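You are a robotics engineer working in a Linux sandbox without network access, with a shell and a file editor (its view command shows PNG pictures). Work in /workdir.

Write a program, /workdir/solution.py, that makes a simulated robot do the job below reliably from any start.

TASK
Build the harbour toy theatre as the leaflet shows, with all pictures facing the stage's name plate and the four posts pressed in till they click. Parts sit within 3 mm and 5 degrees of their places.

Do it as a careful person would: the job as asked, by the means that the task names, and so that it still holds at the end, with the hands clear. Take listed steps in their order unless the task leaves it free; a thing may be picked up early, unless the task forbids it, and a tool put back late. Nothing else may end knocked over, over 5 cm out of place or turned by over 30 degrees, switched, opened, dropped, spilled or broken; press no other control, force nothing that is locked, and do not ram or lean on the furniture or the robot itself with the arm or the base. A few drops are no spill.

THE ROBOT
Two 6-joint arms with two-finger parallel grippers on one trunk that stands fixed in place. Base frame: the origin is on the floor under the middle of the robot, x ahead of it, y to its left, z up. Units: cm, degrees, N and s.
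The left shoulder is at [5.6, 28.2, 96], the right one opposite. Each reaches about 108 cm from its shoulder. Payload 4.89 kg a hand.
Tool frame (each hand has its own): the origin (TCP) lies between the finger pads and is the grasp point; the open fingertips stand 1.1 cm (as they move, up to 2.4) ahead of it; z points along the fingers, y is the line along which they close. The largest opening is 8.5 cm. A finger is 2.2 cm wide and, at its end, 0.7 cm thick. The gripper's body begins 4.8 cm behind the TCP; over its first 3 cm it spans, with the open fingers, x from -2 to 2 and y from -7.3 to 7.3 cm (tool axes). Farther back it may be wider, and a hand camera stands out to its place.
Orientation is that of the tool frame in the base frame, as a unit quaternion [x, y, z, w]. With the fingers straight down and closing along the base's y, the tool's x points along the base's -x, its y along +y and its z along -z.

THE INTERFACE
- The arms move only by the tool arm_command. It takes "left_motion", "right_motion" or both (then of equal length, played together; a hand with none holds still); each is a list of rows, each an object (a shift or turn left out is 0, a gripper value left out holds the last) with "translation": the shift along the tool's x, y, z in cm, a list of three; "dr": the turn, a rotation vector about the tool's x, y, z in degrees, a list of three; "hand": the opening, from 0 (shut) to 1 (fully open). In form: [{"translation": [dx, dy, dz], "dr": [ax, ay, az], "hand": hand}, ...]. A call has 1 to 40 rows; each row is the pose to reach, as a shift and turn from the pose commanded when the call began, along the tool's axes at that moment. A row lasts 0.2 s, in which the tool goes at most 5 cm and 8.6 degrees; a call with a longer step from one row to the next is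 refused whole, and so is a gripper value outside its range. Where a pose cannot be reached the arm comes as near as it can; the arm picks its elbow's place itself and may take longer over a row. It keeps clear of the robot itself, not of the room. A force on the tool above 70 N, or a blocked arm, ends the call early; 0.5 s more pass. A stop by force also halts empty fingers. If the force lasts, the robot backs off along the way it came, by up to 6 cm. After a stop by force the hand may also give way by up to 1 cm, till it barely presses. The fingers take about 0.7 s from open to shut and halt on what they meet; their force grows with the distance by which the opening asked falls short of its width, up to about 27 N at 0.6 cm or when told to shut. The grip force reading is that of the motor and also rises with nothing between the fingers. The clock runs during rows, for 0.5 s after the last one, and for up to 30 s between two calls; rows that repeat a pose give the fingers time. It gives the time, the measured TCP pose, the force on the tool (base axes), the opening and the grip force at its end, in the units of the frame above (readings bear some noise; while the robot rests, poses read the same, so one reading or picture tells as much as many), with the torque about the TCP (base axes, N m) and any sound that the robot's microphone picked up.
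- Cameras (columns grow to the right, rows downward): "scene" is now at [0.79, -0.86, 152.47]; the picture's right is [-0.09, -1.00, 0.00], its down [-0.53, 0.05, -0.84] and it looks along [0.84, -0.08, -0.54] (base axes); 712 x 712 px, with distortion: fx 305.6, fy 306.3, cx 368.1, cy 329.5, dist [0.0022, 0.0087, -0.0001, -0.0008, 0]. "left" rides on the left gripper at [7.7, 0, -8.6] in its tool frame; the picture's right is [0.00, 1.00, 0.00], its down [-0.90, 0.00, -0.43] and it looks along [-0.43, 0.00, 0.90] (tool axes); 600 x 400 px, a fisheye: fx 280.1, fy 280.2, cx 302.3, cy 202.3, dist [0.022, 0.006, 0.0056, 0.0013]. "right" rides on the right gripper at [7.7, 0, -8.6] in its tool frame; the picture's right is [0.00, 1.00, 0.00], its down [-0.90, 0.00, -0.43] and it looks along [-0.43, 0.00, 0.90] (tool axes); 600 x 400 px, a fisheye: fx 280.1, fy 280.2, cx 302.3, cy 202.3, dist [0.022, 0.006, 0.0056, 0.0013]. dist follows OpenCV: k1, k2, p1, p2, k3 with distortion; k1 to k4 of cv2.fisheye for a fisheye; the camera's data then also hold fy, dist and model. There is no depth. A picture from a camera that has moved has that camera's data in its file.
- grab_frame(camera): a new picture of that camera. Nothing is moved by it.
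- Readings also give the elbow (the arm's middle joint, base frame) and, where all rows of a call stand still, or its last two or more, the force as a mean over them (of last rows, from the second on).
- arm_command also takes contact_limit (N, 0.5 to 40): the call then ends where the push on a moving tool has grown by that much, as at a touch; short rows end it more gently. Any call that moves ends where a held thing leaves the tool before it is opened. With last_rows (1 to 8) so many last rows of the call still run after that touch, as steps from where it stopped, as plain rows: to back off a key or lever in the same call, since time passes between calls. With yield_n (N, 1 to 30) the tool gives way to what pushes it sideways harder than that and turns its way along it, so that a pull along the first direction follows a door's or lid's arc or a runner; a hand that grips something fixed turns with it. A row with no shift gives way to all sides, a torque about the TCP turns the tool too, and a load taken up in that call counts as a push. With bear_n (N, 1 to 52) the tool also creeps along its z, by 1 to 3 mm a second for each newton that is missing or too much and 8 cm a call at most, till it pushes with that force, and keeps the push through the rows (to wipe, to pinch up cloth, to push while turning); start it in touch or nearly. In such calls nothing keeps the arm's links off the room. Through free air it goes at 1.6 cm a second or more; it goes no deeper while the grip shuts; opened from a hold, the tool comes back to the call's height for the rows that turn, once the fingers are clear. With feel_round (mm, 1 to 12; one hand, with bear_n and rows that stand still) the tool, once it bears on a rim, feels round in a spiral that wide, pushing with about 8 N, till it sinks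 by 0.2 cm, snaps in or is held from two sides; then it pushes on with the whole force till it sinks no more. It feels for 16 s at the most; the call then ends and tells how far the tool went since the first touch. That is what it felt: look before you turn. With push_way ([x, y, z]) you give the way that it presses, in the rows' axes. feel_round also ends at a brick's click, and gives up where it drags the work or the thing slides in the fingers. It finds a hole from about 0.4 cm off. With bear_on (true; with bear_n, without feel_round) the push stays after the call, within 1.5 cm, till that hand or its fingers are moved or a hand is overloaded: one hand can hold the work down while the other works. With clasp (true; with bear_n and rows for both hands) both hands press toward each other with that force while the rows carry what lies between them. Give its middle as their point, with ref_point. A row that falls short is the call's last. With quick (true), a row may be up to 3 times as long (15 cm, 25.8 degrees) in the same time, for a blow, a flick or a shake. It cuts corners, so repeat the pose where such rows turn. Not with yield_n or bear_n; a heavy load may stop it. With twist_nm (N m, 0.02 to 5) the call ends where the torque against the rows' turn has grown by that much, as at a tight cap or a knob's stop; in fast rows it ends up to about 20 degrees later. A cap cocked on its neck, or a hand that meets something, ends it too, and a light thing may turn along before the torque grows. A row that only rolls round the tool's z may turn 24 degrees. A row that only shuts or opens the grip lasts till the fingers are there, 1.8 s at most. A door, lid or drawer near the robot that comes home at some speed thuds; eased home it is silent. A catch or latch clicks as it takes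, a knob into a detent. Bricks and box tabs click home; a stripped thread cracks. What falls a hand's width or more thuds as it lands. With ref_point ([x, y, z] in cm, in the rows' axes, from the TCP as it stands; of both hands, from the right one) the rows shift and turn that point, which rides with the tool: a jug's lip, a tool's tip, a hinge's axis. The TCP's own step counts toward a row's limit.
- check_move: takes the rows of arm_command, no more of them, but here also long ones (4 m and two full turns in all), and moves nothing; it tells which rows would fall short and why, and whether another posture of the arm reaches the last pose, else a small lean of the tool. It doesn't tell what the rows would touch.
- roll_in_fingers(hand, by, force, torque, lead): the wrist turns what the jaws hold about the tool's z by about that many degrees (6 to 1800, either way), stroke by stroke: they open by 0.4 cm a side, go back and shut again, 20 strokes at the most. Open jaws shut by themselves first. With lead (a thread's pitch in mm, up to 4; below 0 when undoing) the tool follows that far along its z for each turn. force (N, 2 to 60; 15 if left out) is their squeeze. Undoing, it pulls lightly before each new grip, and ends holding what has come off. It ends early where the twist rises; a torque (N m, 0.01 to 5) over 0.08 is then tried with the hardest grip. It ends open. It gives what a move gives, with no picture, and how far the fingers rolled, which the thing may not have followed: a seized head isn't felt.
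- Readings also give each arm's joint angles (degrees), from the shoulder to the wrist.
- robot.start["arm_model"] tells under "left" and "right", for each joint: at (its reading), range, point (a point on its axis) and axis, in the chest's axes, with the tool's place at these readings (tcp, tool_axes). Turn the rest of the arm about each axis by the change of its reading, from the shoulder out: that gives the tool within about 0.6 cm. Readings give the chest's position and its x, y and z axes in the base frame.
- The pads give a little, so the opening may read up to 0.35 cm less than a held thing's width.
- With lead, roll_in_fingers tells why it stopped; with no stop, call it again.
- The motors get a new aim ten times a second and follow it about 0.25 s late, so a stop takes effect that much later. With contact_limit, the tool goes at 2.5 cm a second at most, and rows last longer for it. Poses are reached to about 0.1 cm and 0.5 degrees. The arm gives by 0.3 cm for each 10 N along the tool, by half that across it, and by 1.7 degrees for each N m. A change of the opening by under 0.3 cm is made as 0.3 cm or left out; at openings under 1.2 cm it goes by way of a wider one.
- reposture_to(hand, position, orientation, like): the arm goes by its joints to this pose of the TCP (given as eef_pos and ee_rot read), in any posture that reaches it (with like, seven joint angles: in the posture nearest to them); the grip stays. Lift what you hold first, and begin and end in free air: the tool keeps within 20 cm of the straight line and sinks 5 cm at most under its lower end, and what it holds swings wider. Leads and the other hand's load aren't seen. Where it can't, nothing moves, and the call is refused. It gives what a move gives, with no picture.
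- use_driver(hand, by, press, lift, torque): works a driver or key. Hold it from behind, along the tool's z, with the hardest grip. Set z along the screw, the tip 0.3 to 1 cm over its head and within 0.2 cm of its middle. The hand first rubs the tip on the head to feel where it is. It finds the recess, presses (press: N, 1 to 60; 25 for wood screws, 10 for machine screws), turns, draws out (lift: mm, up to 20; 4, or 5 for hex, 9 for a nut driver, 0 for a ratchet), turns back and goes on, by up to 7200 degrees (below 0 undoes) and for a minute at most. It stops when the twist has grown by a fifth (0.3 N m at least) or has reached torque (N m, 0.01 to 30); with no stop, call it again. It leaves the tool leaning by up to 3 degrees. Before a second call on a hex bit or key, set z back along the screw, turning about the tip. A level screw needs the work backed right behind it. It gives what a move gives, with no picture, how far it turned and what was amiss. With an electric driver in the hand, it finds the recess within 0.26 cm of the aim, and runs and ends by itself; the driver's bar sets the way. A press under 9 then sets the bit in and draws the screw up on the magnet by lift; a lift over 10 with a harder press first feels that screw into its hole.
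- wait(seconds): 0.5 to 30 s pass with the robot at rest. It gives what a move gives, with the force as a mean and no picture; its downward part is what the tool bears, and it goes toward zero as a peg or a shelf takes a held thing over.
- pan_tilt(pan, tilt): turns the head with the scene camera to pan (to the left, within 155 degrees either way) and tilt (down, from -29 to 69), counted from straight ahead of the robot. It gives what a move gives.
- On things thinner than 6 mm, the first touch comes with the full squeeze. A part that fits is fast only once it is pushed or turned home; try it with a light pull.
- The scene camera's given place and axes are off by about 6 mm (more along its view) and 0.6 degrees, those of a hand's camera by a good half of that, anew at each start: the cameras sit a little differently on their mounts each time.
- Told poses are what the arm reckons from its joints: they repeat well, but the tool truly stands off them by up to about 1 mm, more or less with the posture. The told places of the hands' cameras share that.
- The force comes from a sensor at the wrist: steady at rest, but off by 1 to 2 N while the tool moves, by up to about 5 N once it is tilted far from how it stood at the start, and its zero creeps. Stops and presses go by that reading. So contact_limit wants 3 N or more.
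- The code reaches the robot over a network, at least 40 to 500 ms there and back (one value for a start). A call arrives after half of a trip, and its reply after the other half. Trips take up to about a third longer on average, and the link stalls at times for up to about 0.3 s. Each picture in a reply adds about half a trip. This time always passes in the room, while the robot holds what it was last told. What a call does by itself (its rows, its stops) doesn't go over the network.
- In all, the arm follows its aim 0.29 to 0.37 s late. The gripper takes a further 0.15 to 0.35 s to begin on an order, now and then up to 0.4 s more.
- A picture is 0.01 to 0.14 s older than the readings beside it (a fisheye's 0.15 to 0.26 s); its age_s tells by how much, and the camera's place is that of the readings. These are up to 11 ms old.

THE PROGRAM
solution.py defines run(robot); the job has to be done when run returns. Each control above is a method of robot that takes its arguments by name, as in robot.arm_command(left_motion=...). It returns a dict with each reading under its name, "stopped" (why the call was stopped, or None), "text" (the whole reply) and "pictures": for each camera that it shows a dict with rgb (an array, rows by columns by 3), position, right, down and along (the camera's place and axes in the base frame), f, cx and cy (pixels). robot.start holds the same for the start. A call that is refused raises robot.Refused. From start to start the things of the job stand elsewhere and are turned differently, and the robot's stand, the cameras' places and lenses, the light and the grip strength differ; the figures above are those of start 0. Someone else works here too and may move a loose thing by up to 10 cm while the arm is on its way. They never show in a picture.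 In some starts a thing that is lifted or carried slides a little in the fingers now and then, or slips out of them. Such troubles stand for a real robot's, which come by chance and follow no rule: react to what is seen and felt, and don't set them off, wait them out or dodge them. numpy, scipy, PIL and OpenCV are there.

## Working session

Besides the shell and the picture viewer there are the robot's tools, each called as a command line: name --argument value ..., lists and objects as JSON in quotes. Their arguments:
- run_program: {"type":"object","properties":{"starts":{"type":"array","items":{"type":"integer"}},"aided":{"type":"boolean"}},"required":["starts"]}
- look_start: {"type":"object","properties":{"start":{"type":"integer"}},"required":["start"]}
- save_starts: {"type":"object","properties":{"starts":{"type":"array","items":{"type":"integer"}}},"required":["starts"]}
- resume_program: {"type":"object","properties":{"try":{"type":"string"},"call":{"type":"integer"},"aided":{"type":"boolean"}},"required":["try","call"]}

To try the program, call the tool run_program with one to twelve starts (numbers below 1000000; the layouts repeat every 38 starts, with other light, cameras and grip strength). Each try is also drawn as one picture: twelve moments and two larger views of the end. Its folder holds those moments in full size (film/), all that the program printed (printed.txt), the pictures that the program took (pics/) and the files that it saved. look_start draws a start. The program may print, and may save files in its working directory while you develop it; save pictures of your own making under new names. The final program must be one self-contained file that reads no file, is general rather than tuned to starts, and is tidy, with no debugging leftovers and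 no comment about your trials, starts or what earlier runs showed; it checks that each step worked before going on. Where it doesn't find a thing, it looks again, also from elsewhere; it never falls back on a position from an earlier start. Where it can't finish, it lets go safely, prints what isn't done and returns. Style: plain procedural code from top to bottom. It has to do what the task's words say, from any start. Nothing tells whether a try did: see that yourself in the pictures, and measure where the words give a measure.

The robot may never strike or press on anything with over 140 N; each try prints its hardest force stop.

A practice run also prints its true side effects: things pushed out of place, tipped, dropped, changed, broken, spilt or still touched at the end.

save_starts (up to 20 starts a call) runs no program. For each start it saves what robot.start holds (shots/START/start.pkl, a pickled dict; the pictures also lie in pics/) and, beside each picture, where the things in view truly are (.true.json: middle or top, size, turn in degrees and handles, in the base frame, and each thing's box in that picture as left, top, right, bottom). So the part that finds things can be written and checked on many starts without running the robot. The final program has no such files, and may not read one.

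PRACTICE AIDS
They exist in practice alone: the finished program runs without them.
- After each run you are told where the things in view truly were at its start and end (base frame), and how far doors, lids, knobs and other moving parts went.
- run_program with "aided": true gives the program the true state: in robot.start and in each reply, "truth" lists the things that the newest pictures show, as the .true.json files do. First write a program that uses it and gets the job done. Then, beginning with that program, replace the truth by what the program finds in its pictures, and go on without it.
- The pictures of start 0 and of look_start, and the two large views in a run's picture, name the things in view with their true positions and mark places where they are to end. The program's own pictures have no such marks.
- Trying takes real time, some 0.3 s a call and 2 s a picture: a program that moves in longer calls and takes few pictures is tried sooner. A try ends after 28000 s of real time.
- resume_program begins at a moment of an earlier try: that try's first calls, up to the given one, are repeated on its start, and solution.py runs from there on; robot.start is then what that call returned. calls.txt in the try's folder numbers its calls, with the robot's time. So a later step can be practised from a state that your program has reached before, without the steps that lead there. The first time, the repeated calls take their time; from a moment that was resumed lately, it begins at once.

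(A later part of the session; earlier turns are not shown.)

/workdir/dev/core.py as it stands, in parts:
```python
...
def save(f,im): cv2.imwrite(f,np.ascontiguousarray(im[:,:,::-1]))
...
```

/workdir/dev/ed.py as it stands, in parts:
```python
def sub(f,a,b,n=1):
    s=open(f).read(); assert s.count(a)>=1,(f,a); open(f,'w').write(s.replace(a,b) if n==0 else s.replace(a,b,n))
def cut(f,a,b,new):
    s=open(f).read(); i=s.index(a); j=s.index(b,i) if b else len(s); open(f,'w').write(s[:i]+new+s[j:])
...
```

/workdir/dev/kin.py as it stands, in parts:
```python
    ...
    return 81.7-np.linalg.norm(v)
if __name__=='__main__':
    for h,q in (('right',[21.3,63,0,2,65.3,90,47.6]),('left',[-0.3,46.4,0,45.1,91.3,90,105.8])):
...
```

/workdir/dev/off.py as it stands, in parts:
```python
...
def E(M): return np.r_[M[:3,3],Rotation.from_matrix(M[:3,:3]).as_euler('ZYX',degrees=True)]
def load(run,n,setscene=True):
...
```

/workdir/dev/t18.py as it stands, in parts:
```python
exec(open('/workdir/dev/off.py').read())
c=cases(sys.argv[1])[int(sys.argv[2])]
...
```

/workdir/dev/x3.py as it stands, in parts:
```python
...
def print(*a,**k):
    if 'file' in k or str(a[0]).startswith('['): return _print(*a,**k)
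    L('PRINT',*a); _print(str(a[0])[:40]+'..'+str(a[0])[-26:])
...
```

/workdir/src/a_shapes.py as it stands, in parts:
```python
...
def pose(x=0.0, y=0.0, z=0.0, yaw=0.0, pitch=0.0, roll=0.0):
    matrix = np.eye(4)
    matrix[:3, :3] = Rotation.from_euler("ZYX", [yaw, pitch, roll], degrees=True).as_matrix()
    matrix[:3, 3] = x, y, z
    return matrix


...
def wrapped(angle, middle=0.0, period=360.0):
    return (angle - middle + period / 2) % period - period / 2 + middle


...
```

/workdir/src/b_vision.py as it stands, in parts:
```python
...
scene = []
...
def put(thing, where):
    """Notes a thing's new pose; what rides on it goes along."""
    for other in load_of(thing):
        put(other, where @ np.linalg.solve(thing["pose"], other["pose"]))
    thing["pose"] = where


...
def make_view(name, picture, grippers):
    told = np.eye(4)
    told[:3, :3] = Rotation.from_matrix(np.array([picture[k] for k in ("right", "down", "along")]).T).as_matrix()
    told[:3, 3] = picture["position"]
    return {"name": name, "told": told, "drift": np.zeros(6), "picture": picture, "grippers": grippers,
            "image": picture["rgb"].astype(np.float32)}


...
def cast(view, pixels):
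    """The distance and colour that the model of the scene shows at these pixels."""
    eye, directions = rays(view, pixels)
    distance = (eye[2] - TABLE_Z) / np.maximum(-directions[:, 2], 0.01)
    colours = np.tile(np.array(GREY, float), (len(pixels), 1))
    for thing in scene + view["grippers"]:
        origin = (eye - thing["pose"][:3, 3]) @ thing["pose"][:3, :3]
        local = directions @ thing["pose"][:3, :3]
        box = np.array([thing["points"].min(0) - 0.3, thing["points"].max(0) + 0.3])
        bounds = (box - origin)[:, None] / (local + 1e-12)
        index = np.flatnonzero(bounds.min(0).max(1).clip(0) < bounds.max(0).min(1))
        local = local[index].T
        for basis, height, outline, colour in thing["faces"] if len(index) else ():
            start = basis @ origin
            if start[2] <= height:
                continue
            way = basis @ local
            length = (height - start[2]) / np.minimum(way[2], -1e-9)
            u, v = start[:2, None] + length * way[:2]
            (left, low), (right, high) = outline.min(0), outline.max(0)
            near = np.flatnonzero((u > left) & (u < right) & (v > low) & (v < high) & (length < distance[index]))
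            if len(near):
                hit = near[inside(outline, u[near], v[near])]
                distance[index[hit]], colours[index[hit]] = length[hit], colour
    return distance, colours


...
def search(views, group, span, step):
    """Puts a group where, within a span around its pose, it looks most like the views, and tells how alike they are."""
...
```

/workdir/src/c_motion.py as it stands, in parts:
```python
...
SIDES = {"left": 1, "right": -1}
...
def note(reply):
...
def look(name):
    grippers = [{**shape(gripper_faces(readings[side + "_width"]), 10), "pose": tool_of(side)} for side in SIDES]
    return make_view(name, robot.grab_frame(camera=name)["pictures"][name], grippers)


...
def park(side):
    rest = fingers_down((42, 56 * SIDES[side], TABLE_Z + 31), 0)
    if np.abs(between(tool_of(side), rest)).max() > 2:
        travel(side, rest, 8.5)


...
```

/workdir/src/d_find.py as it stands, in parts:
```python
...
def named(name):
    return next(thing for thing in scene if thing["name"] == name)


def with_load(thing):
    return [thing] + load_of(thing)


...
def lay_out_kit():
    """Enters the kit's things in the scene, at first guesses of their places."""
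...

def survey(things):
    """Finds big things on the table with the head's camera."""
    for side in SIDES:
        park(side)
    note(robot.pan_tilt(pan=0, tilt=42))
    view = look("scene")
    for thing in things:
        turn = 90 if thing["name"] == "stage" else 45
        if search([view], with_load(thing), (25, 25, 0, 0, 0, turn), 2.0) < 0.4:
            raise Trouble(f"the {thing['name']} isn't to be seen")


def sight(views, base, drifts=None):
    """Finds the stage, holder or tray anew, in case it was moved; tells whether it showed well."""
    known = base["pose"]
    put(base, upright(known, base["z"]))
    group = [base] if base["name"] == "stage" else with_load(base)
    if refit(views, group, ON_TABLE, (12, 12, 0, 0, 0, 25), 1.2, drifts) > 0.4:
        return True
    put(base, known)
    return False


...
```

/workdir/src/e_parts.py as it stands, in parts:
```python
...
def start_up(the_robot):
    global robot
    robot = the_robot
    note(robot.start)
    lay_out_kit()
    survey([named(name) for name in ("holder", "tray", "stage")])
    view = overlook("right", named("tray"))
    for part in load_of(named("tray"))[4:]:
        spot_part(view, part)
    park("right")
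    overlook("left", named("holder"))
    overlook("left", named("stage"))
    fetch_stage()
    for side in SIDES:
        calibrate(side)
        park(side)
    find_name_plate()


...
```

```bash
cd /workdir && sed -n 112,140p src/b_vision.py; echo ------; cat dev/build.sh; echo -----; cat dev/x1.py; echo -----; cat dev/x3.py; echo -----; cat dev/dbg.py; echo ----; cat dev/sum.sh; cat dev/res.sh; cat dev/ed.py
```

```text
    return pixels, unit(along[:, ::-1] * (-1, 1)), np.linalg.norm(along, axis=1)


def both_sides(view, pixels, normals, gap):
    distance, colours = cast(view, np.r_[pixels - gap * normals, pixels + gap * normals])
    return distance.reshape(2, -1), colours.reshape(2, -1, 3)


def relit(colours, seen):
    """The model's colours, each made as bright as the picture is where it should show."""
    lit = colours.copy()
    for colour in np.unique(colours[np.isfinite(colours[..., 0])], axis=0):
        same = (colours == colour).all(2)
        lit[same] *= np.median(seen[same].sum(1)) / colour.sum()
    return lit


def visible_edges(view, group):
    """Samples of a group's edges that should show: points and spans in its first thing's axes, colour steps, weights."""
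    points = np.concatenate([carried(thing["pose"], thing["points"]) for thing in group])
    spans = np.concatenate([thing["spans"] @ thing["pose"][:3, :3].T for thing in group])
    pixels, normals, lengths = edge_normals(view, points, spans)
    keep = np.flatnonzero(in_picture(view, pixels) & (lengths > 0.3))
    distance, colours = both_sides(view, pixels[keep], normals[keep], 0.05)
    unhidden = distance.min(0) > np.linalg.norm(points[keep] - camera_of(view)[0][:3, 3], axis=1) - 0.3
    keep = keep[unhidden & (np.abs(colours[1] - colours[0]).sum(1) > 1)]
    colours = both_sides(view, pixels[keep], normals[keep], 1.3)[1]
    if view.get("relit") and len(keep):
        colours = relit(colours, sample(view["image"], pixels[keep] + np.multiply.outer((-2, 2), normals[keep])))
------
#!/bin/bash
cd /workdir
cat src/a_shapes.py src/b_vision.py src/c_motion.py src/d_find.py src/e_parts.py > solution.py
[ -f src/f_run.py ] && cat src/f_run.py >> solution.py
if [ -n "$1" ]; then cat dev/dbg.py "$1" >> solution.py; fi
mkdir -p /tmp/chk && (cd /tmp/chk && python3 -c "import runpy; runpy.run_path('/workdir/solution.py')") && wc -l solution.py
-----
RESUME=None
_D['all']=1
_wrap('refit',lambda r,views,group,*a:('REFIT',group[0]['name'],round(float(r),2),[v['n'] for v in views]))
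_wrap('work_spot',lambda r,s:r)
_wrap('plate_contrast',lambda r,v,s:(round(float(r),3),v['n']))
_wrap('measure',lambda r,side,part:('MEAS',part['name'],'off',off_seat(part),'inhand',between(tool_of(side)@np.linalg.inv(part['grip']),part['pose'])))
for _n in ('start_in','push_home'): _wrap(_n,lambda r,side,part:(bool(r),part['name'],'off',off_seat(part),'F',readings[side+'_mean force']))
_place=place
def place(side,part):
    _place(side,part); look(side); look(OTHER[side]); L('PLACED',part['name'])
def run(r):
    try:
        first=0
        if RESUME: first=restore(RESUME,r)
        else:
            start_up(_Rec(r)); P('stage',_e(named('stage')['pose'])[:4])
        for i,(f,*a) in list(enumerate(steps()))[first:]:
            checkpoint(f'{i}_{f.__name__}',i); f(*a)
        P('DONE')
    except Exception as e: L(_tb.format_exc()); P(repr(e)[:200]); look('scene'); look('left'); look('right')
-----
RESUME=None
# drop harness: lets chosen parts fall at a random moment of the carry
DROPS={'low wave':1,'post 1':1,'post 3':1,'rail 1':1,'sunburst beam':1,'plain beam':1}
STOP_AFTER=None
ONLY=None
_D['all']=1
ATTEMPTS=2
import warnings; warnings.simplefilter('ignore')
_wrap('refit',lambda r,views,group,*a:('REFIT',group[0]['name'],round(float(r),2),[v['n'] for v in views]))
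_wrap('measure',lambda r,side,part:('MEAS',part['name'],'off',off_seat(part),'inhand',between(tool_of(side)@np.linalg.inv(part['grip']),part['pose'])))
for _n in ('start_in','push_home'): _wrap(_n,lambda r,side,part:(bool(r),part['name'],'off',off_seat(part),'F',readings[side+'_mean force']))
def _tr(part):
    t=_true(part); return t and (t['centre'],t['yaw'],t['tilt'],'ERR',round(float(np.linalg.norm(_centre(part)-t['centre'])),2))
_wrap('guess_poses',lambda r,part,after:('GUESS',part['name'],[v['n'] for v in part['before']+after],overlap(r[0],part,r[1])[:4],_centre({**part,'pose':r[1][0]}),_e(r[1][0])[3:],_tr({**part,'pose':r[1][0]})))
_wrap('best_fit',lambda r,part,pair,guesses:('FOUND',part['name'],[v['n'] for v in part['views']],round(float(r),2),_centre(part),_e(part['pose'])[3:],_tr(part)))
_wrap('choose_grasp',lambda r,part,rnd:('GRASP',part['name'],r and (r[0],_e(r[1]),r[2:],'tool',_e(part['pose']@r[1]))))
_wrap('spot_part',lambda r,view,part:('SPOT',part['name'],bool(r),_centre(part),_e(part['pose'])[3:],_tr(part)))
for _n in ('hand_over','put_down','nudge','let_go'):
    def _mk(n):
        f=globals()[n]
        def g(*a): L('BEGIN',n); r=f(*a); L('END',n); return r
        globals()[n]=g
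    _mk(_n)
_print=print
def print(*a,**k):
    if 'file' in k or str(a[0]).startswith('['): return _print(*a,**k)
    L('PRINT',*a); _print(str(a[0])[:40]+'..'+str(a[0])[-26:])
_H={'left':None,'done':{}}
_command=command
def command(side,poses,opening=None,**o):
    held=load_of(hands[side])
    if held and _H['left'] is not None and opening is None and not o:
        pts=np.array([tool_of(side)[:3,3]]+[p[:3,3] for p in poses]); d=np.cumsum(np.linalg.norm(np.diff(pts,axis=0),axis=1))
        if d[-1]>_H['left']:
            k=int(np.searchsorted(d,_H['left'])); _H['left']=None; part=held[0]; _H['done'][part['name']]=_H['done'].get(part['name'],0)+1
            ps=(list(poses)+[poses[-1]]*3)[:k+4]; st=[between(tool_of(side),p) for p in ps]
            rows=[{'translation':s[:3].tolist(),'dr':s[3:].tolist()} for s in st]; rows[max(k-1,0)]['hand']=min((part['width']+.8)/8.5,1)
            note(robot.arm_command(**{side+'_motion':rows})); L('DROPPED',part['name'],tool_of(side)[:3,3])
            _command(side,[tool_of(side)]*4,0); readings['stopped']='the held thing left the tool'
            return readings
        _H['left']-=d[-1]
    return _command(side,poses,opening,**o)
_lift=lift
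def lift(side,part,source):
    n=DROPS.get(part['name'],DROPS.get(part['name'].split()[0],DROPS.get('*',0)))
    if _H['done'].get(part['name'],0)<n:
        d=np.linalg.norm((named('stage')['pose']-part['pose'])[:2,3])
        _H['left']=_R.uniform(4,14+d*.6); L('ARMED',part['name'],round(_H['left'],1))
    return _lift(side,part,source)
def run(r):
    global _R
    try:
        first=0
        if RESUME: first=restore(RESUME,r)
        else: start_up(_Rec(r))
        _R=np.random.default_rng(int(abs(named('tray')['pose'][1,3])*1e4)+int(_tm.time())%1000*SEED)
        for i,(f,*a) in list(enumerate(steps()))[first:]:
            if ONLY and i not in ONLY: continue
            checkpoint(f'{i}_{f.__name__}',i); _H['left']=None
            try: f(*a)
            except Trouble as e:
                P('GAVE UP',e); let_go()
                if f is install: scene[:]=[t for t in scene if t['name']!=a[0]]
                if f is not install or 'post' in a[0] or 'rail' in a[0]: break
        P('DONE')
    except Exception as e: L(_tb.format_exc()); P(repr(e)[:200])
SEED=0
-----


# ======================= development wrapper =======================
import pickle as _pk, time as _tm, os as _os, traceback as _tb
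np.set_printoptions(suppress=True,precision=2,linewidth=220)
_D={'n':0,'truth':{}}
_os.makedirs('v',exist_ok=True); _os.makedirs('ck',exist_ok=True)
_L=open('log.txt','w')
def L(*a): print(f"[{_D['n']:3d}]",*a,file=_L,flush=True)
def P(*a): L(*a); print(f"[{_D['n']:3d}]",*a)
def _e(M): return np.r_[M[:3,3],Rotation.from_matrix(M[:3,:3]).as_euler('ZYX',degrees=True)]
def _truth(ts):
    if isinstance(ts,dict): ts=ts.get('things',[])
    if not ts: return
    _D['now']=ts
    ts=_D['now']=[t for t in ts if 'tilt' in t]
    for t in ts:
        old=_D['truth'].setdefault(t['name'],[]); c=np.array(t['centre'])
        d=min([np.linalg.norm(c-np.array(o['centre']))+abs(t['tilt']-o['tilt'])/10 for o in old] or [0])
        inhand=min(np.linalg.norm(c-tool_of(s)[:3,3]) if readings.get(s+'_width',9)<2.2 else 99 for s in SIDES)<11
        if d>1.0 and not inhand and not any(x['on'] is hands[s] and _tn(x) in t['name'] and np.linalg.norm(c-_centre(x))<3 for x in scene for s in SIDES): L('TRUTHMOVE',t['name'],t['centre'],t['yaw'],t['tilt'],'by',round(d,1))
        old.append(t); del old[:-(4 if 'post' in t['name'] else 2 if 'rail' in t['name'] else 1)]
_TN={'post':'post','rail':'rail','plai':'plain','sunb':'sunburst','low ':'low wave','high':'high wave','sail':'sailing','harb':'harbour','ligh':'lighthouse','nigh':'night','stag':'stage','hold':'holder','tray':'tray'}
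def _tn(t): return _TN[t['name'][:4]]
def _centre(t): return carried(t['pose'],(t['points'].min(0)+t['points'].max(0))/2)
def _true(t):
    c=[x for x in _D.get('now') or [] if _tn(t) in x['name']]
    return min(c,key=lambda x:np.linalg.norm(_centre(t)-x['centre'])) if c else None
def _held(out):
    o=''
    for s in SIDES:
        for t in scene:
            if t['on'] is hands[s] and s+'_eef_pos' in out and _true(t):
                T=pose(*out[s+'_eef_pos']); T[:3,:3]=Rotation.from_quat(out[s+'_ee_rot']).as_matrix()
                M=T@np.linalg.solve(tool_of(s),t['pose']); c=carried(M,(t['points'].min(0)+t['points'].max(0))/2)
                o+=f" HELD {((np.array(_true(t)['centre'])-c)@M[:3,:3]).round(1)} tilt {_true(t)['tilt']}"
    return o
class _Rec:
    def __init__(s,r): s.r=r; s.start=r.start; s.Refused=r.Refused
    def __getattr__(s,k):
        def f(**kw):
            _D['n']+=1; out=getattr(s.r,k)(**kw)
            _truth(out.get('truth') or [])
            if k!='grab_frame':
                h='right' if 'right_motion' in kw else 'left'
                extra=[l for l in out['text'].split('\n') if not l.startswith(('left_','right_','time:','chest','head pan','left joints allow','right joints allow','stopped in'))]
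                o={a:b for a,b in kw.items() if 'motion' not in a}
                if k!='arm_command' or o or extra or out['stopped'] or _D.get('all'):
                    L(k,h[0],o,out.get(h+'_eef_pos'),'F',out.get(h+'_mean force',out.get(h+'_wrist_force')),'w',out.get(h+'_width'),(out['stopped'] or '')[:75],' | '.join(extra)[:400],_held(out),'t',out.get('time'))
            return out
        return f
def _state():
    return {'scene':scene,'lenses':lenses,'hands':hands,'readings':{k:v for k,v in readings.items() if k not in('pictures',)},'n':_D['n']}
def checkpoint(tag,extra=None):
    [t.pop('before',0) for t in scene]; [t.update(views=[]) for t in scene if 'views' in t]; _pk.dump({**_state(),'extra':extra},open(f"ck/{_D['n']:03d}_{tag.replace(' ','_')}.pkl",'wb')); L('CHECKPOINT',tag,'time',readings.get('time'),'cpu',round(_tm.process_time()))
def restore(path,the_robot):
    global robot
    lay_out_kit(); M={t['name']:t for t in scene}
    S=_pk.load(open(path,'rb')); scene[:]=S['scene']
    for t in scene: t.update({k:M[t['name']][k] for k in ('faces','points','spans','skin','colours')})
    lenses.update(S['lenses']); hands.update(S['hands']); readings.update(S['readings']); _D['n']=S['n']; robot=_Rec(the_robot)
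    return S['extra']
_look=look
def look(name):
    v=_look(name); v['n']=_D['n']
    light=lambda t:{k:(x if k!='on' else (x or {}).get('name','lefthand' if x is hands['left'] else 'righthand' if x else None)) for k,x in t.items() if k not in('faces','points','spans','skin','views','base','before','colours')}
    _pk.dump({'name':name,'picture':v['picture'],'readings':_state()['readings'],'truth':_D.get('now'),'lenses':lenses,'scene':[light(t) for t in scene]},open(f"v/{_D['n']:03d}.pkl",'wb'))
    return v
def _wrap(name,show):
    f=globals()[name]
    def g(*a,**k):
        r=f(*a,**k); L(name,str(show(r,*a,**k)).replace("array","")); return r
    globals()[name]=g
_search=search
def search(views,group,span,step):
    r=_search(views,group,span,step)
    if np.any(span): L('search',group[0]['name'],round(float(r),2),_e(group[0]['pose']))
    return r
_wrap('align',lambda r,views,groups,*a,**k:([v['n'] for v in views],[(g[0]['name'],_e(g[0]['pose'])) for g in groups],r))
----
#!/bin/bash
# usage: sum.sh run from to
grep -E "GUESS|FOUND|GRASP|SPOT|DROPPED|PRINT|BEGIN|GAVE|CHECKPOINT|stopped in|start_in|push_home" runs/$1/log.txt | awk -F'[][]' -v a=${2:-0} -v b=${3:-99999} '$2+0>=a && $2+0<=b' | sed -E "s/np.float64//g; s/[()']//g; s/ +/ /g; s/, /,/g; s/(best_fit|guess_poses|choose_grasp|spot_part) //" | cut -c1-${4:-200}
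#!/bin/bash
# usage: res.sh <try> <call> [x-file]   builds a debug solution that resumes from that checkpoint
cd /workdir
f=$(ls runs/$1/ck/$(printf %03d $2)_* | tail -1)
sed "s#^RESUME=None#RESUME='/workdir/$f'#" ${3:-dev/x1.py} > dev/_x.py
dev/build.sh dev/_x.py; echo $f
def sub(f,a,b,n=1):
    s=open(f).read(); assert s.count(a)>=1,(f,a); open(f,'w').write(s.replace(a,b) if n==0 else s.replace(a,b,n))
def cut(f,a,b,new):
    s=open(f).read(); i=s.index(a); j=s.index(b,i) if b else len(s); open(f,'w').write(s[:i]+new+s[j:])
A,B,C,D,Ep,F='src/a_shapes.py','src/b_vision.py','src/c_motion.py','src/d_find.py','src/e_parts.py','src/f_run.py'
```

```bash
cd /workdir && dev/build.sh && cp -r src src_024
```

```text
1618 solution.py
```

run_program --starts '[40,50,63]'

```text
start 40: the program ran to its end; ended at 57 s after 16 calls; force stops 0; side effects: none; picture: runs/024_start40/film.png
truly, at the start (base frame, cm): toy theatre stage middle [88.9, -11.0, 75.0], turned 32.0 degrees; low wave flat middle [85.4, 15.4, 76.8], turned -87.0 degrees; sailing boat flat middle [92.4, 15.8, 80.5], turned -87.0 degrees; high wave flat middle [81.9, 15.2, 78.0], turned -87.0 degrees; harbour houses flat middle [88.9, 15.6, 79.9], turned -87.0 degrees; lighthouse hill flat middle [95.9, 16.0, 81.7], turned -87.0 degrees; night sky flat middle [99.4, 16.2, 82.4], turned -87.0 degrees; blue side rail middle [87.0, -40.2, 74.8], turned -89.0 degrees; blue side rail middle [92.2, -44.0, 74.8], turned -87.0 degrees; plain back beam middle [97.1, -41.8, 74.8], turned -88.0 degrees; sunburst front beam middle [102.1, -41.7, 76.6], turned -88.0 degrees; red theatre post middle [81.4, -33.4, 83.7], turned -88.0 degrees; red theatre post middle [81.6, -39.4, 83.7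], turned -88.0 degrees; red theatre post middle [81.8, -45.4, 83.7], turned -88.0 degrees; red theatre post middle [82.0, -51.4, 83.7], turned -88.0 degrees
truly, at the end (base frame, cm): toy theatre stage middle [88.9, -11.0, 75.0], turned 32.0 degrees; low wave flat middle [85.4, 15.4, 76.8], turned -87.0 degrees; sailing boat flat middle [92.4, 15.8, 80.5], turned -87.0 degrees; high wave flat middle [81.9, 15.2, 78.0], turned -87.0 degrees; harbour houses flat middle [88.9, 15.6, 79.9], turned -87.0 degrees; lighthouse hill flat middle [95.9, 16.0, 81.7], turned -87.0 degrees; night sky flat middle [99.4, 16.2, 82.4], turned -87.0 degrees; blue side rail middle [87.0, -40.2, 74.8], turned -89.0 degrees; blue side rail middle [92.2, -44.0, 74.8], turned -87.0 degrees; plain back beam middle [97.1, -41.8, 74.8], turned -88.0 degrees; sunburst front beam middle [102.1, -41.7, 76.6], turned -88.0 degrees; red theatre post middle [81.4, -33.4, 83.7], turned -88.0 degrees; red theatre post middle [81.6, -39.4, 83.7], turned -88.0 degrees; red theatre post middle [81.8, -45.4, 83.7], turned -88.0 degrees; red theatre post middle [82.0, -51.4, 83.7], turned -88.0 degrees
Stopped because the stage isn't where it was seen. Not done: the whole theatre.

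start 50: the program ran to its end; ended at 1359 s after 534 calls; force stops 0; side effects: none; picture: runs/024_start50/film.png
truly, at the start (base frame, cm): toy theatre stage middle [78.8, -1.0, 75.0], turned 138.0 degrees; low wave flat middle [80.7, 26.2, 76.8], turned -87.0 degrees; sailing boat flat middle [87.7, 26.5, 80.5], turned -87.0 degrees; high wave flat middle [77.2, 26.1, 78.0], turned -87.0 degrees; harbour houses flat middle [84.2, 26.4, 79.9], turned -87.0 degrees; lighthouse hill flat middle [91.2, 26.7, 81.7], turned -87.0 degrees; night sky flat middle [94.7, 26.8, 82.4], turned -87.0 degrees; blue side rail middle [81.9, -31.5, 74.8], turned -91.0 degrees; blue side rail middle [86.9, -35.5, 74.8], turned -89.0 degrees; plain back beam middle [91.9, -33.5, 74.8], turned -90.0 degrees; sunburst front beam middle [96.9, -33.5, 76.6], turned -90.0 degrees; red theatre post middle [76.5, -24.5, 83.7], turned -90.0 degrees; red theatre post middle [76.5, -30.5, 83.7], turned -90.0 degrees; red theatre post middle [76.5, -36.5, 83.7], turned -90.0 degrees; red theatre post middle [76.5, -42.5, 83.7], turned -90.0 degrees; scenery holder middle [86.0, 26.4, 74.9], turned -87.0 degrees
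truly, at the end (base frame, cm): toy theatre stage middle [64.4, -3.3, 75.0], turned 139.0 degrees; low wave flat middle [67.8, 0.6, 77.0], turned 139.0 degrees; sailing boat flat middle [66.4, -0.9, 80.7], turned 139.0 degrees; high wave flat middle [65.1, -2.5, 78.2], turned 139.0 degrees; harbour houses flat middle [63.7, -4.1, 80.1], turned 139.0 degrees; lighthouse hill flat middle [62.3, -5.7, 81.9], turned 139.0 degrees; night sky flat middle [60.7, -7.6, 82.6], turned 139.0 degrees; blue side rail middle [72.3, -10.2, 91.5], turned 49.0 degrees; blue side rail middle [56.5, 3.6, 91.5], turned 49.0 degrees; plain back beam middle [60.6, -7.7, 92.4], turned -41.0 degrees; sunburst front beam middle [68.2, 1.0, 94.2], turned 139.0 degrees; red theatre post middle [60.3, 8.0, 84.1], turned -41.0 degrees; red theatre post middle [52.7, -0.8, 84.1], turned -41.0 degrees; red theatre post middle [76.1, -5.9, 84.1], turned 139.0 degrees; red theatre post middle [68.4, -14.6, 84.1], turned 139.0 degrees
The theatre is built.

start 63: the program ran to its end; ended at 1523 s after 615 calls; force stops 0; side effects: none; picture: runs/024_start63/film.png
truly, at the start (base frame, cm): toy theatre stage middle [81.9, 3.2, 75.0], turned -8.0 degrees; low wave flat middle [85.3, 32.5, 76.8], turned -97.0 degrees; sailing boat flat middle [92.2, 31.7, 80.5], turned -97.0 degrees; high wave flat middle [81.8, 32.9, 78.0], turned -97.0 degrees; harbour houses flat middle [88.7, 32.1, 79.9], turned -97.0 degrees; lighthouse hill flat middle [95.7, 31.2, 81.7], turned -97.0 degrees; night sky flat middle [99.2, 30.8, 82.4], turned -97.0 degrees; blue side rail middle [86.8, -26.8, 74.8], turned -96.0 degrees; blue side rail middle [91.4, -31.2, 74.8], turned -94.0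 degrees; plain back beam middle [96.6, -29.6, 74.8], turned -95.0 degrees; sunburst front beam middle [101.6, -30.1, 76.6], turned -95.0 degrees; red theatre post middle [82.0, -19.4, 83.7], turned -95.0 degrees; red theatre post middle [81.5, -25.4, 83.7], turned -95.0 degrees; red theatre post middle [81.0, -31.4, 83.7], turned -95.0 degrees; red theatre post middle [80.5, -37.4, 83.7], turned -95.0 degrees; theatre frame tray middle [91.2, -29.2, 74.8], turned -95.0 degrees
truly, at the end (base frame, cm): toy theatre stage middle [65.2, -2.9, 75.0], turned -8.0 degrees; low wave flat middle [64.5, -8.1, 77.0], turned -8.0 degrees; sailing boat flat middle [64.7, -6.0, 80.7], turned -8.0 degrees; high wave flat middle [65.0, -3.9, 78.2], turned -8.0 degrees; harbour houses flat middle [65.3, -1.9, 80.1], turned -8.0 degrees; lighthouse hill flat middle [65.6, 0.2, 81.9], turned -8.0 degrees; night sky flat middle [65.8, 2.3, 82.6], turned -8.0 degrees; blue side rail middle [54.8, -1.5, 91.5], turned 82.0 degrees; blue side rail middle [75.5, -4.3, 91.5], turned 82.0 degrees; plain back beam middle [66.0, 2.9, 92.4], turned -8.0 degrees; sunburst front beam middle [64.4, -8.6, 94.2], turned -8.0 degrees; red theatre post middle [55.5, 4.3, 84.1], turned -8.0 degrees; red theatre post middle [54.0, -7.2, 84.1], turned -8.0 degrees; red theatre post middle [76.4, 1.4, 84.1], turned -178.0 degrees; red theatre post middle [74.8, -10.1, 84.1], turned -7.0 degrees
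the left arm fell short of [69. -4. 95.]: stopped in row 5 (left hand): the held thing left the tool; the commanded pose is now the measured one; trying the high wave again
the high wave isn't to be found; trying the high wave again
the high wave isn't to be found; trying the high wave again
The theatre is built.
```

```bash
cd /workdir && cat runs/024_start40/calls.txt | cut -c1-160 && ls runs/024_start40/pics
```

```text
1 4.1 s arm_command
2 7.4 s arm_command
3 8.8 s pan_tilt
4 9.1 s grab_frame
5 17.3 s arm_command
6 17.6 s grab_frame
7 30.6 s arm_command
8 36.3 s arm_command
9 36.5 s grab_frame
10 39.7 s arm_command
11 40.0 s grab_frame
12 44.0 s arm_command
13 44.2 s grab_frame
14 49.8 s arm_command
15 50.1 s grab_frame
16 56.6 s arm_command
000_left.json
000_left.png
000_right.json
000_right.png
000_scene.json
000_scene.png
005_scene.json
005_scene.png
008_right.json
008_right.png
013_left.json
013_left.png
015_left.json
015_left.png
018_left.json
018_left.png
021_left.json
021_left.png
```

View /workdir/runs/024_start40/film.png

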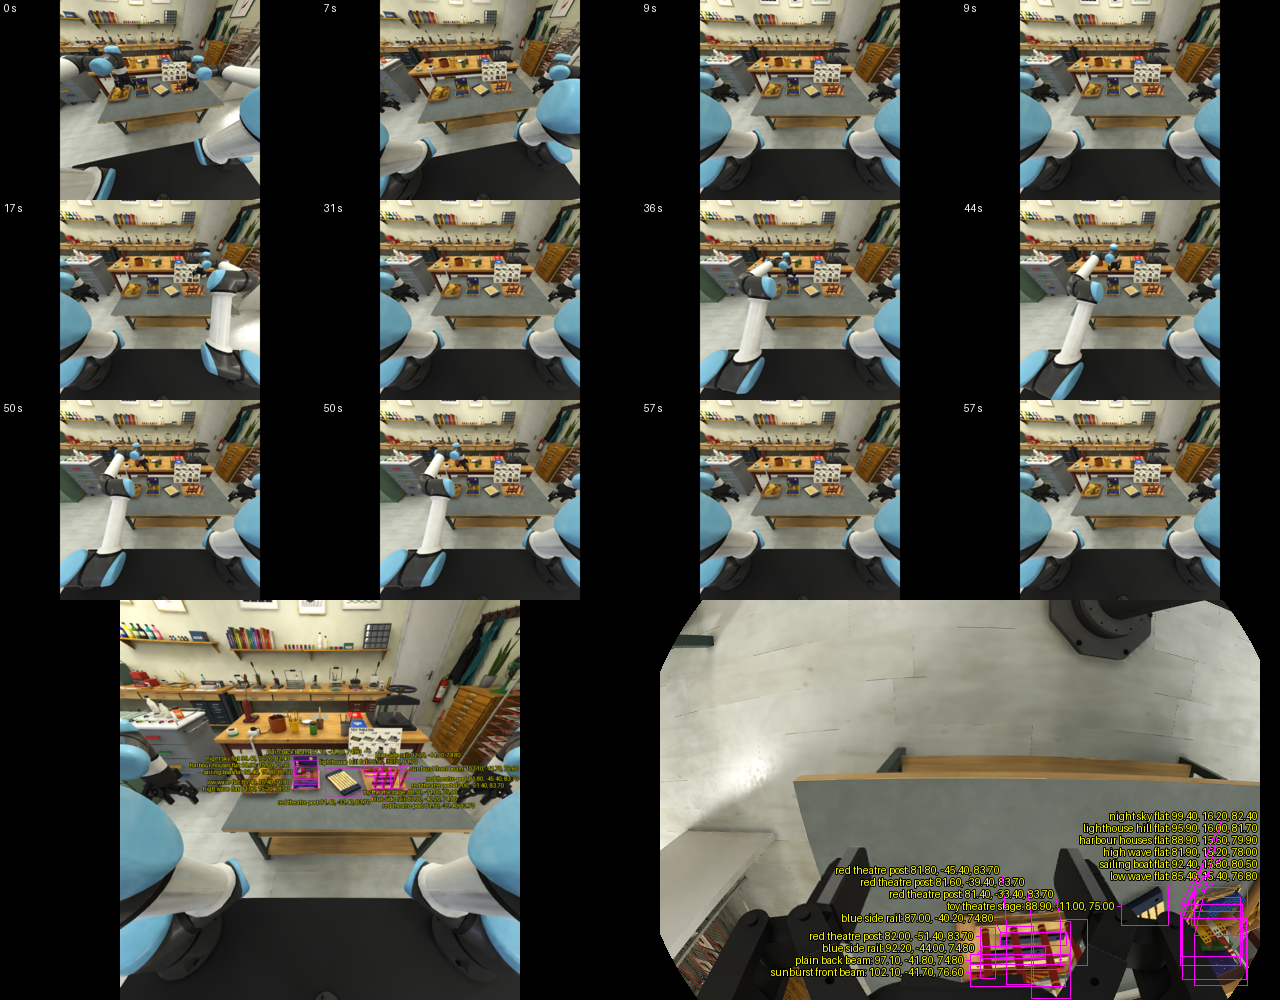

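```bash
cd /workdir && cat dev/off.py; cat runs/024_start40/pics/015_left.json; python3 -c "
from PIL import Image
ims=[Image.open(f'runs/024_start40/pics/{n}_left.png') for n in ('013','015','018','021')]
o=Image.new('RGB',(1200,800))
for i,m in enumerate(ims): o.paste(m,(600*(i%2),400*(i//2)))
o.save('/tmp/a.png')"
```

```text
# offline access to the real sources plus recorded looks
import sys,pickle,json,time,glob,os
for _f in ('a_shapes','b_vision','c_motion','d_find','e_parts'): exec(open(f'/workdir/src/{_f}.py').read())
_c=open('/workdir/dev/core.py').read()
exec(_c[_c.index('np.set_printoptions'):_c.index("FL={")]); exec(_c[_c.index('def ortho'):])
def E(M): return np.r_[M[:3,3],Rotation.from_matrix(M[:3,:3]).as_euler('ZYX',degrees=True)]
def load(run,n,setscene=True):
    D=pickle.load(open(f'/workdir/runs/{run}/v/{n:03d}.pkl','rb'))
    lenses.update(D['lenses']); readings.update(D['readings'])
    for s in SIDES:
        t=pose(*readings[s+'_eef_pos']); t[:3,:3]=Rotation.from_quat(readings[s+'_ee_rot']).as_matrix(); hands[s]['pose']=t
    if setscene:
        scene.clear(); lay_out_kit()
        for t in D['scene']:
            m=[x for x in scene if x['name']==t['name']]
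            if m: m[0].update({k:v for k,v in t.items() if k not in('on','from')})
        for t in D['scene']:
            m=[x for x in scene if x['name']==t['name']]
            if m: m[0]['on']=None if t['on'] is None else hands['left' if t.get('kind')=='flat' else 'right'] if t['on']=='hand' else hands[t['on'][:-4]] if t['on'].endswith('hand') else named(t['on'])
    g=[{**shape(gripper_faces(readings[s+'_width']),10),'pose':tool_of(s)} for s in SIDES]
    v=make_view(D['name'],D['picture'],g); v['n']=n
    return v
TN={'post':'post','rail':'rail','plain':'plain','sunb':'sunburst','low ':'low wave','high':'high wave','sail':'sailing','harb':'harbour','ligh':'lighthouse','nigh':'night','stag':'stage','hold':'holder','tray':'tray'}
def centre(t): return carried(t['pose'],(t['points'].min(0)+t['points'].max(0))/2)
def truth(run,n,t):
    D=pickle.load(open(f'/workdir/runs/{run}/v/{n:03d}.pkl','rb')); key=[v for k,v in TN.items() if t['name'].startswith(k)][0]
    c=[x for x in D['truth'] or [] if key in x['name']]
    return min(c,key=lambda x:np.linalg.norm(centre(t)-x['centre'])) if c else None
def pair(run,n):
    a=load(run,n-1); b=load(run,n); part=[t for t in scene if t['on'] is hands[a['name']]][0]; return a,b,part
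import re,warnings; warnings.simplefilter('ignore')
def cases(run):
    out=[]; g=None
    for l in open(f'/workdir/runs/{run}/log.txt'):
        m=re.search(r"'(GUESS|FOUND)', '(.*?)', \[(.*?)\]",l)
        if m and m[1]=='GUESS': g=[run,m[2],eval(m[3])]
        elif m and g: out.append(g+[eval(m[3])]); g=None
    return out
def setup(case):
    run,name,ns,cl=case
    bef=[load(run,n) for n in ns[:2]]; P=named(name)['pose']
    close=[{**load(run,n),'relit':True} for n in cl]; aft=[load(run,n) for n in ns[2:]]
    D=pickle.load(open(f'/workdir/runs/{run}/v/{ns[2]:03d}.pkl','rb')); names=[t['name'] for t in D['scene']]
    scene[:]=[t for t in scene if t['name'] in names]
    part=named(name); part.update(before=bef,views=close,on=None); part.setdefault('origin',P)
    return part,aft
def mapim(ch):
    e=cv2.resize((ch['maps'].max(0)*(ch['distance']>0)).astype(np.float32),None,fx=2,fy=2,interpolation=0)
    return np.dstack([(e*250).clip(0,255),np.zeros_like(e),(-e*100).clip(0,255)]).astype(np.uint8)
{"position": [85.33, 18.29, 107.63], "right": [0.2858, 0.9582, 0.0046], "down": [0.783, -0.2363, 0.5754], "along": [0.5525, -0.161, -0.8179], "f": 280.1, "cx": 302.3, "cy": 202.3, "fy": 280.2, "dist": [0.022, 0.006, 0.0056, 0.0013], "model": "fisheye", "age_s": 0.222}
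```

View /tmp/a.png

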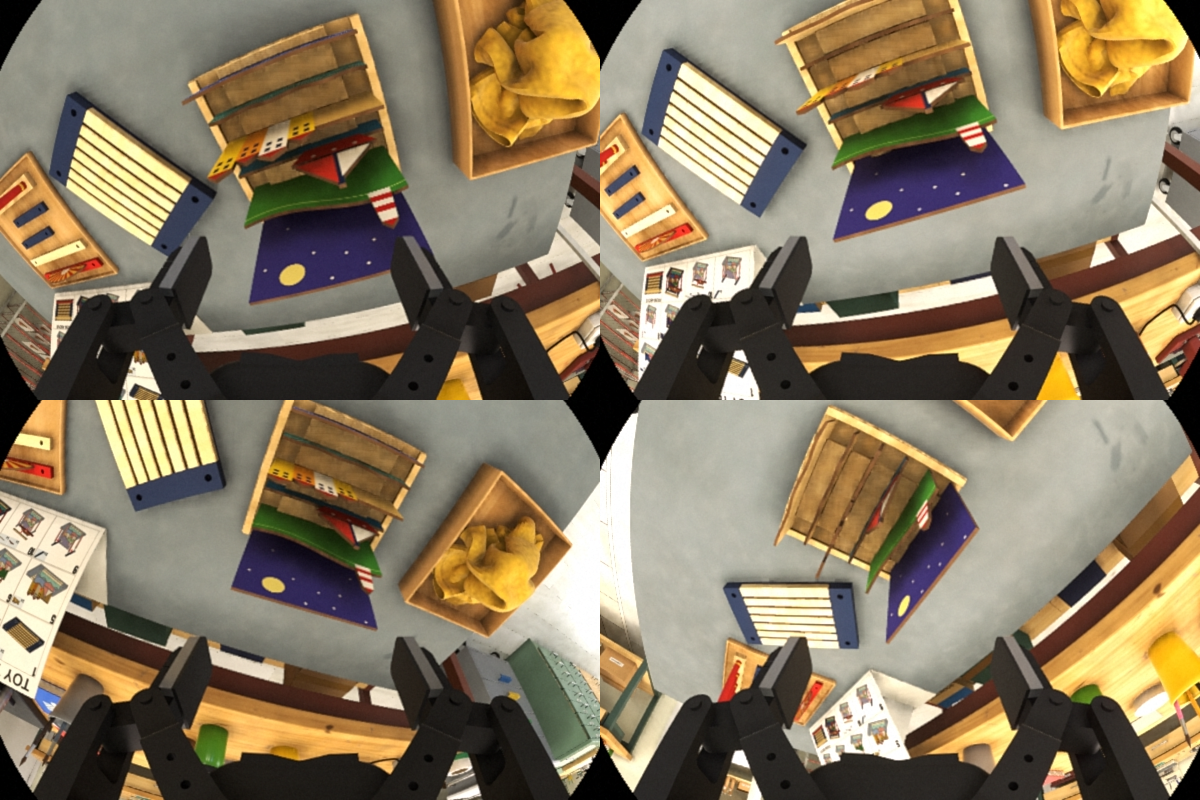

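```bash
cd /workdir && cat > dev/t19.py <<'E'
exec(open('/workdir/dev/off.py').read())
from PIL import Image
def picview(run,n,name):
    d=json.load(open(f'/workdir/runs/{run}/pics/{n:03d}_{name}.json')); d['rgb']=np.array(Image.open(f'/workdir/runs/{run}/pics/{n:03d}_{name}.png').convert('RGB'))
    d.setdefault('model','pinhole')
    return make_view(name,d,[])
if __name__=='__main__':
    lay_out_kit(); v=picview('024_start40',5,'scene')
    for t in [named(n) for n in ('holder','tray','stage')]:
        s=search([v],with_load(t),(25,25,0,0,0,90 if t['name']=='stage' else 45),2.0); print(t['name'],s,E(t['pose']))
    st=named('stage'); put(st,pose(88.9,-11,76,32)); print(search([v],[st],(3,3,0,0,0,10),0.7),E(st['pose']))
    put(st,pose(88.9,-11,76,32)); print(search([v],[st],(4,4,0,0,0,10),2.0),E(st['pose']))
E
python3 dev/t19.py; python3 -c "
from PIL import Image
m=Image.open('runs/024_start40/pics/005_scene.png').crop((200,210,560,400)).resize((1440,760),Image.BICUBIC); m.save('/tmp/a.png')"
```

```text
holder 0.8084112727592974 [ 91.25  15.5   74.   -87.15   0.     0.  ]
tray 0.7275357944346881 [ 92.25 -43.25  74.   -90.     0.     0.  ]
stage 0.42764509329734046 [97.5  14.75 76.    2.04  0.    0.  ]
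0.6827950387388625 [ 89.52 -11.33  76.    31.64   0.     0.  ]
0.7565128279032401 [ 89.72 -11.37  76.    32.     0.     0.  ]
```

View /tmp/a.png

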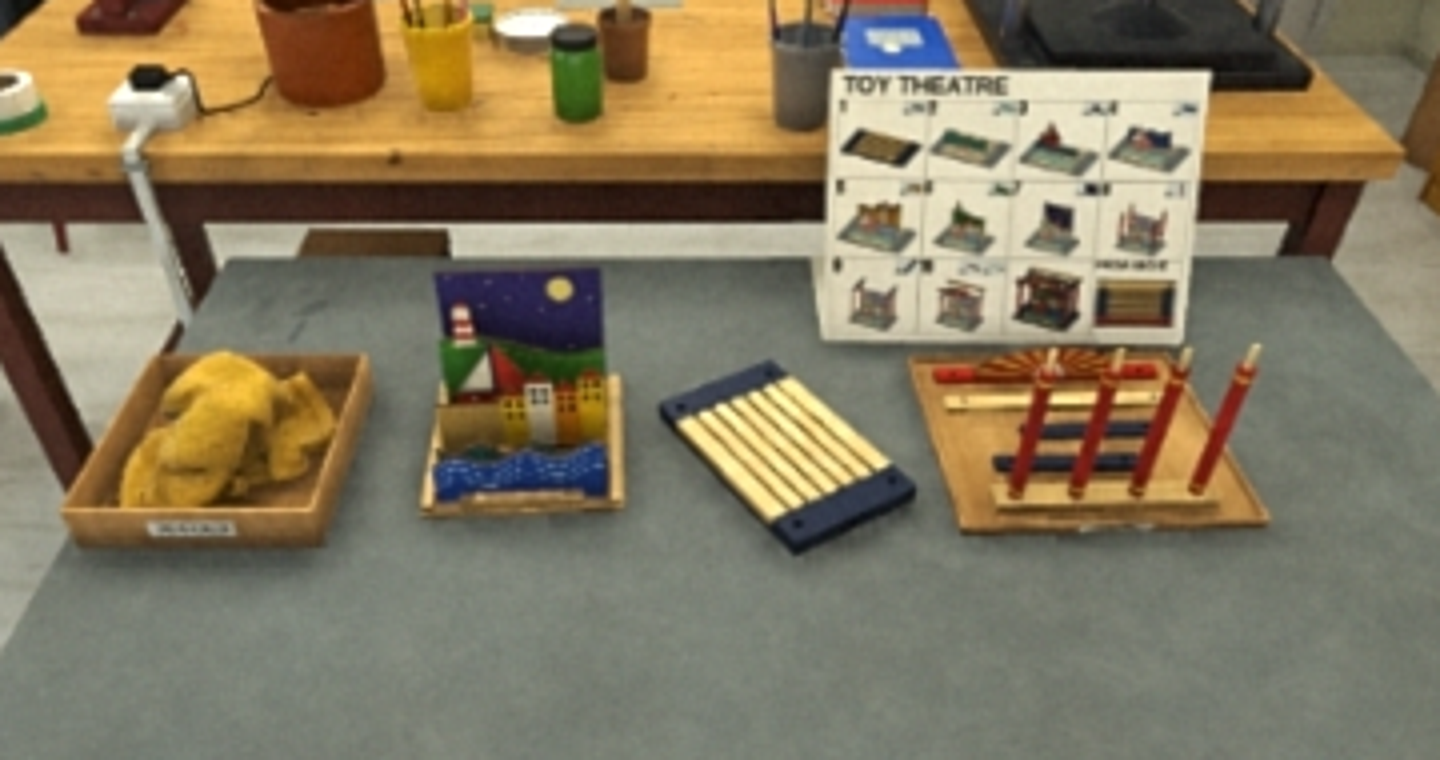

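```bash
cd /workdir && ls shots | wc -l; ls runs | wc -l; ls shots/3 shots/3/pics; python3 - <<'E'
exec(open('/workdir/dev/ed.py').read())
cut(D,'def survey(things):','def sight(','''def survey(thing):
    """Finds the stage, holder or tray on the table with the head's camera, trying it alone at several turns."""
    for side in SIDES:
        park(side)
    note(robot.pan_tilt(pan=0, tilt=42))
    view, start, fits = {**look("scene"), "only": with_load(thing)}, thing["pose"], []
    for yaw in (0, 45, 90, 135) if thing["name"] == "stage" else (-25, 0, 25):
        put(thing, start @ pose(yaw=yaw))
        search([view], view["only"], (26, 26, 0, 0, 0, 22), 2.0)
        fits.append((search([view], view["only"], (2, 2, 0, 0, 0, 8), 1.5), thing["pose"]))
    put(thing, max(fits, key=lambda fit: fit[0])[1])


''')
sub(B,'for thing in scene + view["grippers"]:','for thing in view.get("only", scene) + view["grippers"]:')
sub(Ep,'''    survey([named(name) for name in ("holder", "tray", "stage")])
''','''    for name in ("holder", "tray", "stage"):
        survey(named(name))
''')
E
cat > dev/t20.py <<'E'
exec(open('/workdir/dev/t19.py').read().split("if __name__")[0])
class R:
    def pan_tilt(s,**k): return None
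robot=R(); note=lambda r:None; park=lambda s:None
import multiprocessing as mp
def one(s):
    global look
    D=pickle.load(open(f'/workdir/shots/{s}/start.pkl','rb'))
    T=json.load(open(glob.glob(f'/workdir/shots/{s}/pics/*scene.true.json')[0])); T=T['things'] if isinstance(T,dict) else T
    scene.clear(); lay_out_kit(); v=make_view('scene',D['pictures']['scene'],[]); look=lambda n:v
    o=f'{s:3d}'; t0=time.time()
    for n in ('holder','tray','stage'):
        t=named(n); survey(t); c=[x for x in T if n in x['name'] and 'yaw' in x]
        r=search([{**v,'only':with_load(t)}],with_load(t),np.zeros(6),1.5)
        o+=f" {n} {r:.2f} "+(str(np.r_[t['pose'][:2,3]-c[0]['centre'][:2],wrapped(E(t['pose'])[3]-c[0]['yaw'],0,180)].round(1)) if c else '?'+str(E(t['pose'])[[0,1,3]].round()))
    return o+f' {time.time()-t0:.1f}s'
if __name__=='__main__':
    with mp.Pool(2) as p:
        for o in p.imap(one,sorted(int(x) for x in os.listdir('/workdir/shots'))): print(o)
E
OMP_NUM_THREADS=1 timeout 560 python3 dev/t20.py
```

```text
38
48
shots/3:
pics
start.pkl

shots/3/pics:
000_left.json
000_left.png
000_left.true.json
000_right.json
000_right.png
000_right.true.json
000_scene.json
000_scene.png
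000_scene.true.json
  0 holder 0.82 [0.6 1.1 0.7] tray 0.78 ?[ 87. -33. -90.] stage 0.80 [ 0.6  0.6 -0.1] 6.9s
  1 holder 0.81 ?[ 83.  28. -83.] tray 0.81 [-1.5  0.8  0.8] stage 0.76 [-2.1  0.5  1.1] 6.9s
  2 holder 0.82 ?[ 88.  14. -86.] tray 0.76 [-2.1  0.   2.3] stage 0.66 [-2.7 -1.3  0.8] 6.9s
  3 holder 0.77 ?[  85.   32. -115.] tray 0.79 ?[ 85. -27. -90.] stage 0.75 [-0.9  0.9  0. ] 7.0s
  4 holder 0.79 ?[ 85.  28. -71.] tray 0.78 [ 0.4 -0.5  0. ] stage 0.80 [-0.1  0.1  0.6] 7.0s
  5 holder 0.84 ?[ 85.  29. -95.] tray 0.65 [-0.9 -0.8  1.3] stage 0.85 [-1.3 -0.9 -0.2] 6.9s
  6 holder 0.77 ?[ 85.  20. -89.] tray 0.67 [-0.3  0.1 -0.4] stage 0.77 [-0.5  0.3 -0.1] 7.1s
  7 holder 0.74 [0.4 0.6 1.2] tray 0.80 ?[ 93. -38. -90.] stage 0.87 [ 0.9  0.7 -0.5] 6.9s
  8 holder 0.84 [ 0.7  1.4 -0.6] tray 0.79 ?[ 87. -32. -90.] stage 0.83 [0.4 1.3 0.1] 7.0s
  9 holder 0.75 ?[ 86.  27. -83.] tray 0.76 ?[ 87. -33. -90.] stage 0.68 [ 0.4 -0.1  0.1] 7.0s
 10 holder 0.80 [-3.2  0.2  1.6] tray 0.74 ?[ 89. -27. -88.] stage 0.84 [-3.1  0.5  0.2] 7.2s
 11 holder 0.87 ?[ 84.  30. -80.] tray 0.77 [-1.5 -0.3  0.3] stage 0.75 [-1.1 -0.6 -1. ] 6.8s
 12 holder 0.79 ?[ 84.  26. -87.] tray 0.69 [-1.6  0.1 -0.5] stage 0.76 [-1.7  0.   0.5] 6.6s
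 13 holder 0.80 ?[ 86.  19. -97.] tray 0.81 [-0.3 -0.4 -0.9] stage 0.85 [ 0.  -0.6  0.3] 7.0s
 14 holder 0.82 [-1.1 -0.   1.3] tray 0.80 ?[ 86. -38. -89.] stage 0.68 [-1.   0.   0.3] 6.8s
 15 holder 0.74 [ 0.1  0.3 -1.2] tray 0.69 ?[ 91. -33. -89.] stage 0.80 [-0.3  0.4 -0.3] 7.1s
 16 holder 0.80 [-0.9 -0.9 -0.3] tray 0.77 ?[ 85. -33. -94.] stage 0.76 [-1.  -0.7 -0.3] 7.1s
 17 holder 0.72 ?[ 85.  32. -86.] tray 0.78 [ 0.5  0.1 -0.4] stage 0.78 [0.3 0.3 0.9] 6.8s
 18 holder 0.84 [-1.4 -0.1  0.5] tray 0.74 ?[ 86. -33. -88.] stage 0.86 [-1.1  0.2  0.3] 7.1s
 19 holder 0.82 ?[ 85.  27. -95.] tray 0.82 [-0.1  0.   0. ] stage 0.75 [ 0.  -0.1 -0.3] 6.7s
 20 holder 0.79 [-1.1 -1.6 -1.3] tray 0.48 ?[ 90. -32. -93.] stage 0.76 [-1.1 -1.1 -1. ] 6.5s
 21 holder 0.71 ?[ 87.  21. -85.] tray 0.64 [ 1.2 -1.2 -2.4] stage 0.77 [ 1.2 -0.2  0. ] 7.0s
 22 holder 0.80 [2.1 1.6 2. ] tray 0.78 ?[ 89. -33. -89.] stage 0.80 [ 2.2  0.6 -0.3] 6.5s
 23 holder 0.81 [-0.3 -0.8 -0.2] tray 0.81 ?[ 86. -34. -91.] stage 0.77 [-0.3 -0.6  0.2] 7.1s
 24 holder 0.83 ?[ 86.  26. -82.] tray 0.71 ?[ 87. -34. -90.] stage 0.70 [ 0.4 -0.4  0. ] 7.3s
 25 holder 0.61 ?[ 90.  32. -98.] tray 0.78 [-0.   0.7  0.6] stage 0.79 [-0.1  0.4  0.7] 6.6s
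 26 holder 0.82 [ 0.7  0.4 -0.2] tray 0.79 ?[ 86. -31. -83.] stage 0.73 [ 0.5  0.  -0.8] 7.2s
 27 holder 0.86 ?[ 84.  26. -78.] tray 0.78 ?[ 85. -32. -85.] stage 0.71 [-0.8  0.4  0.4] 6.7s
 28 holder 0.80 [-1.7  0.   0. ] tray 0.81 ?[ 85. -28. -89.] stage 0.74 [-1.5  0.1 -0.4] 7.4s
 29 holder 0.63 ?[ 86.  20. -83.] tray 0.61 [ 0.1  0.3 -0.6] stage 0.80 [ 0.5  0.3 -0.3] 6.7s
 30 holder 0.79 [-1.2 -0.3 -0.2] tray 0.71 ?[ 85. -33. -89.] stage 0.82 [-1.3  0.1 -0.5] 6.6s
 31 holder 0.85 [-0.9  1.6  0.5] tray 0.64 ?[ 87. -32. -89.] stage 0.73 [-0.5  1.5  0.4] 6.9s
 32 holder 0.73 [ 0.8 -1.   0.1] tray 0.78 ?[ 87. -35. -91.] stage 0.73 [ 0.9 -1.  -1.1] 6.9s
 33 holder 0.85 ?[ 86.  21. -81.] tray 0.77 [ 0.5 -1.  -1.9] stage 0.78 [ 0.7 -0.2 -0.3] 6.7s
 34 holder 0.85 ?[ 86.  25. -76.] tray 0.81 ?[ 86. -34. -90.] stage 0.79 [-0.1  0.  -0.5] 6.9s
 35 holder 0.82 [ 1.8  0.4 -0.1] tray 0.74 ?[ 89. -34. -90.] stage 0.77 [ 1.8  0.1 -0. ] 6.7s
 36 holder 0.74 [0.8 0.8 1.2] tray 0.72 ?[ 87. -32. -90.] stage 0.71 [0.5 0.7 0.3] 6.7s
 37 holder 0.68 ?[ 86.  20. -87.] tray 0.77 [ 0.5 -0.6 -0.8] stage 0.71 [ 0.8 -0.3 -0.5] 6.7s
```

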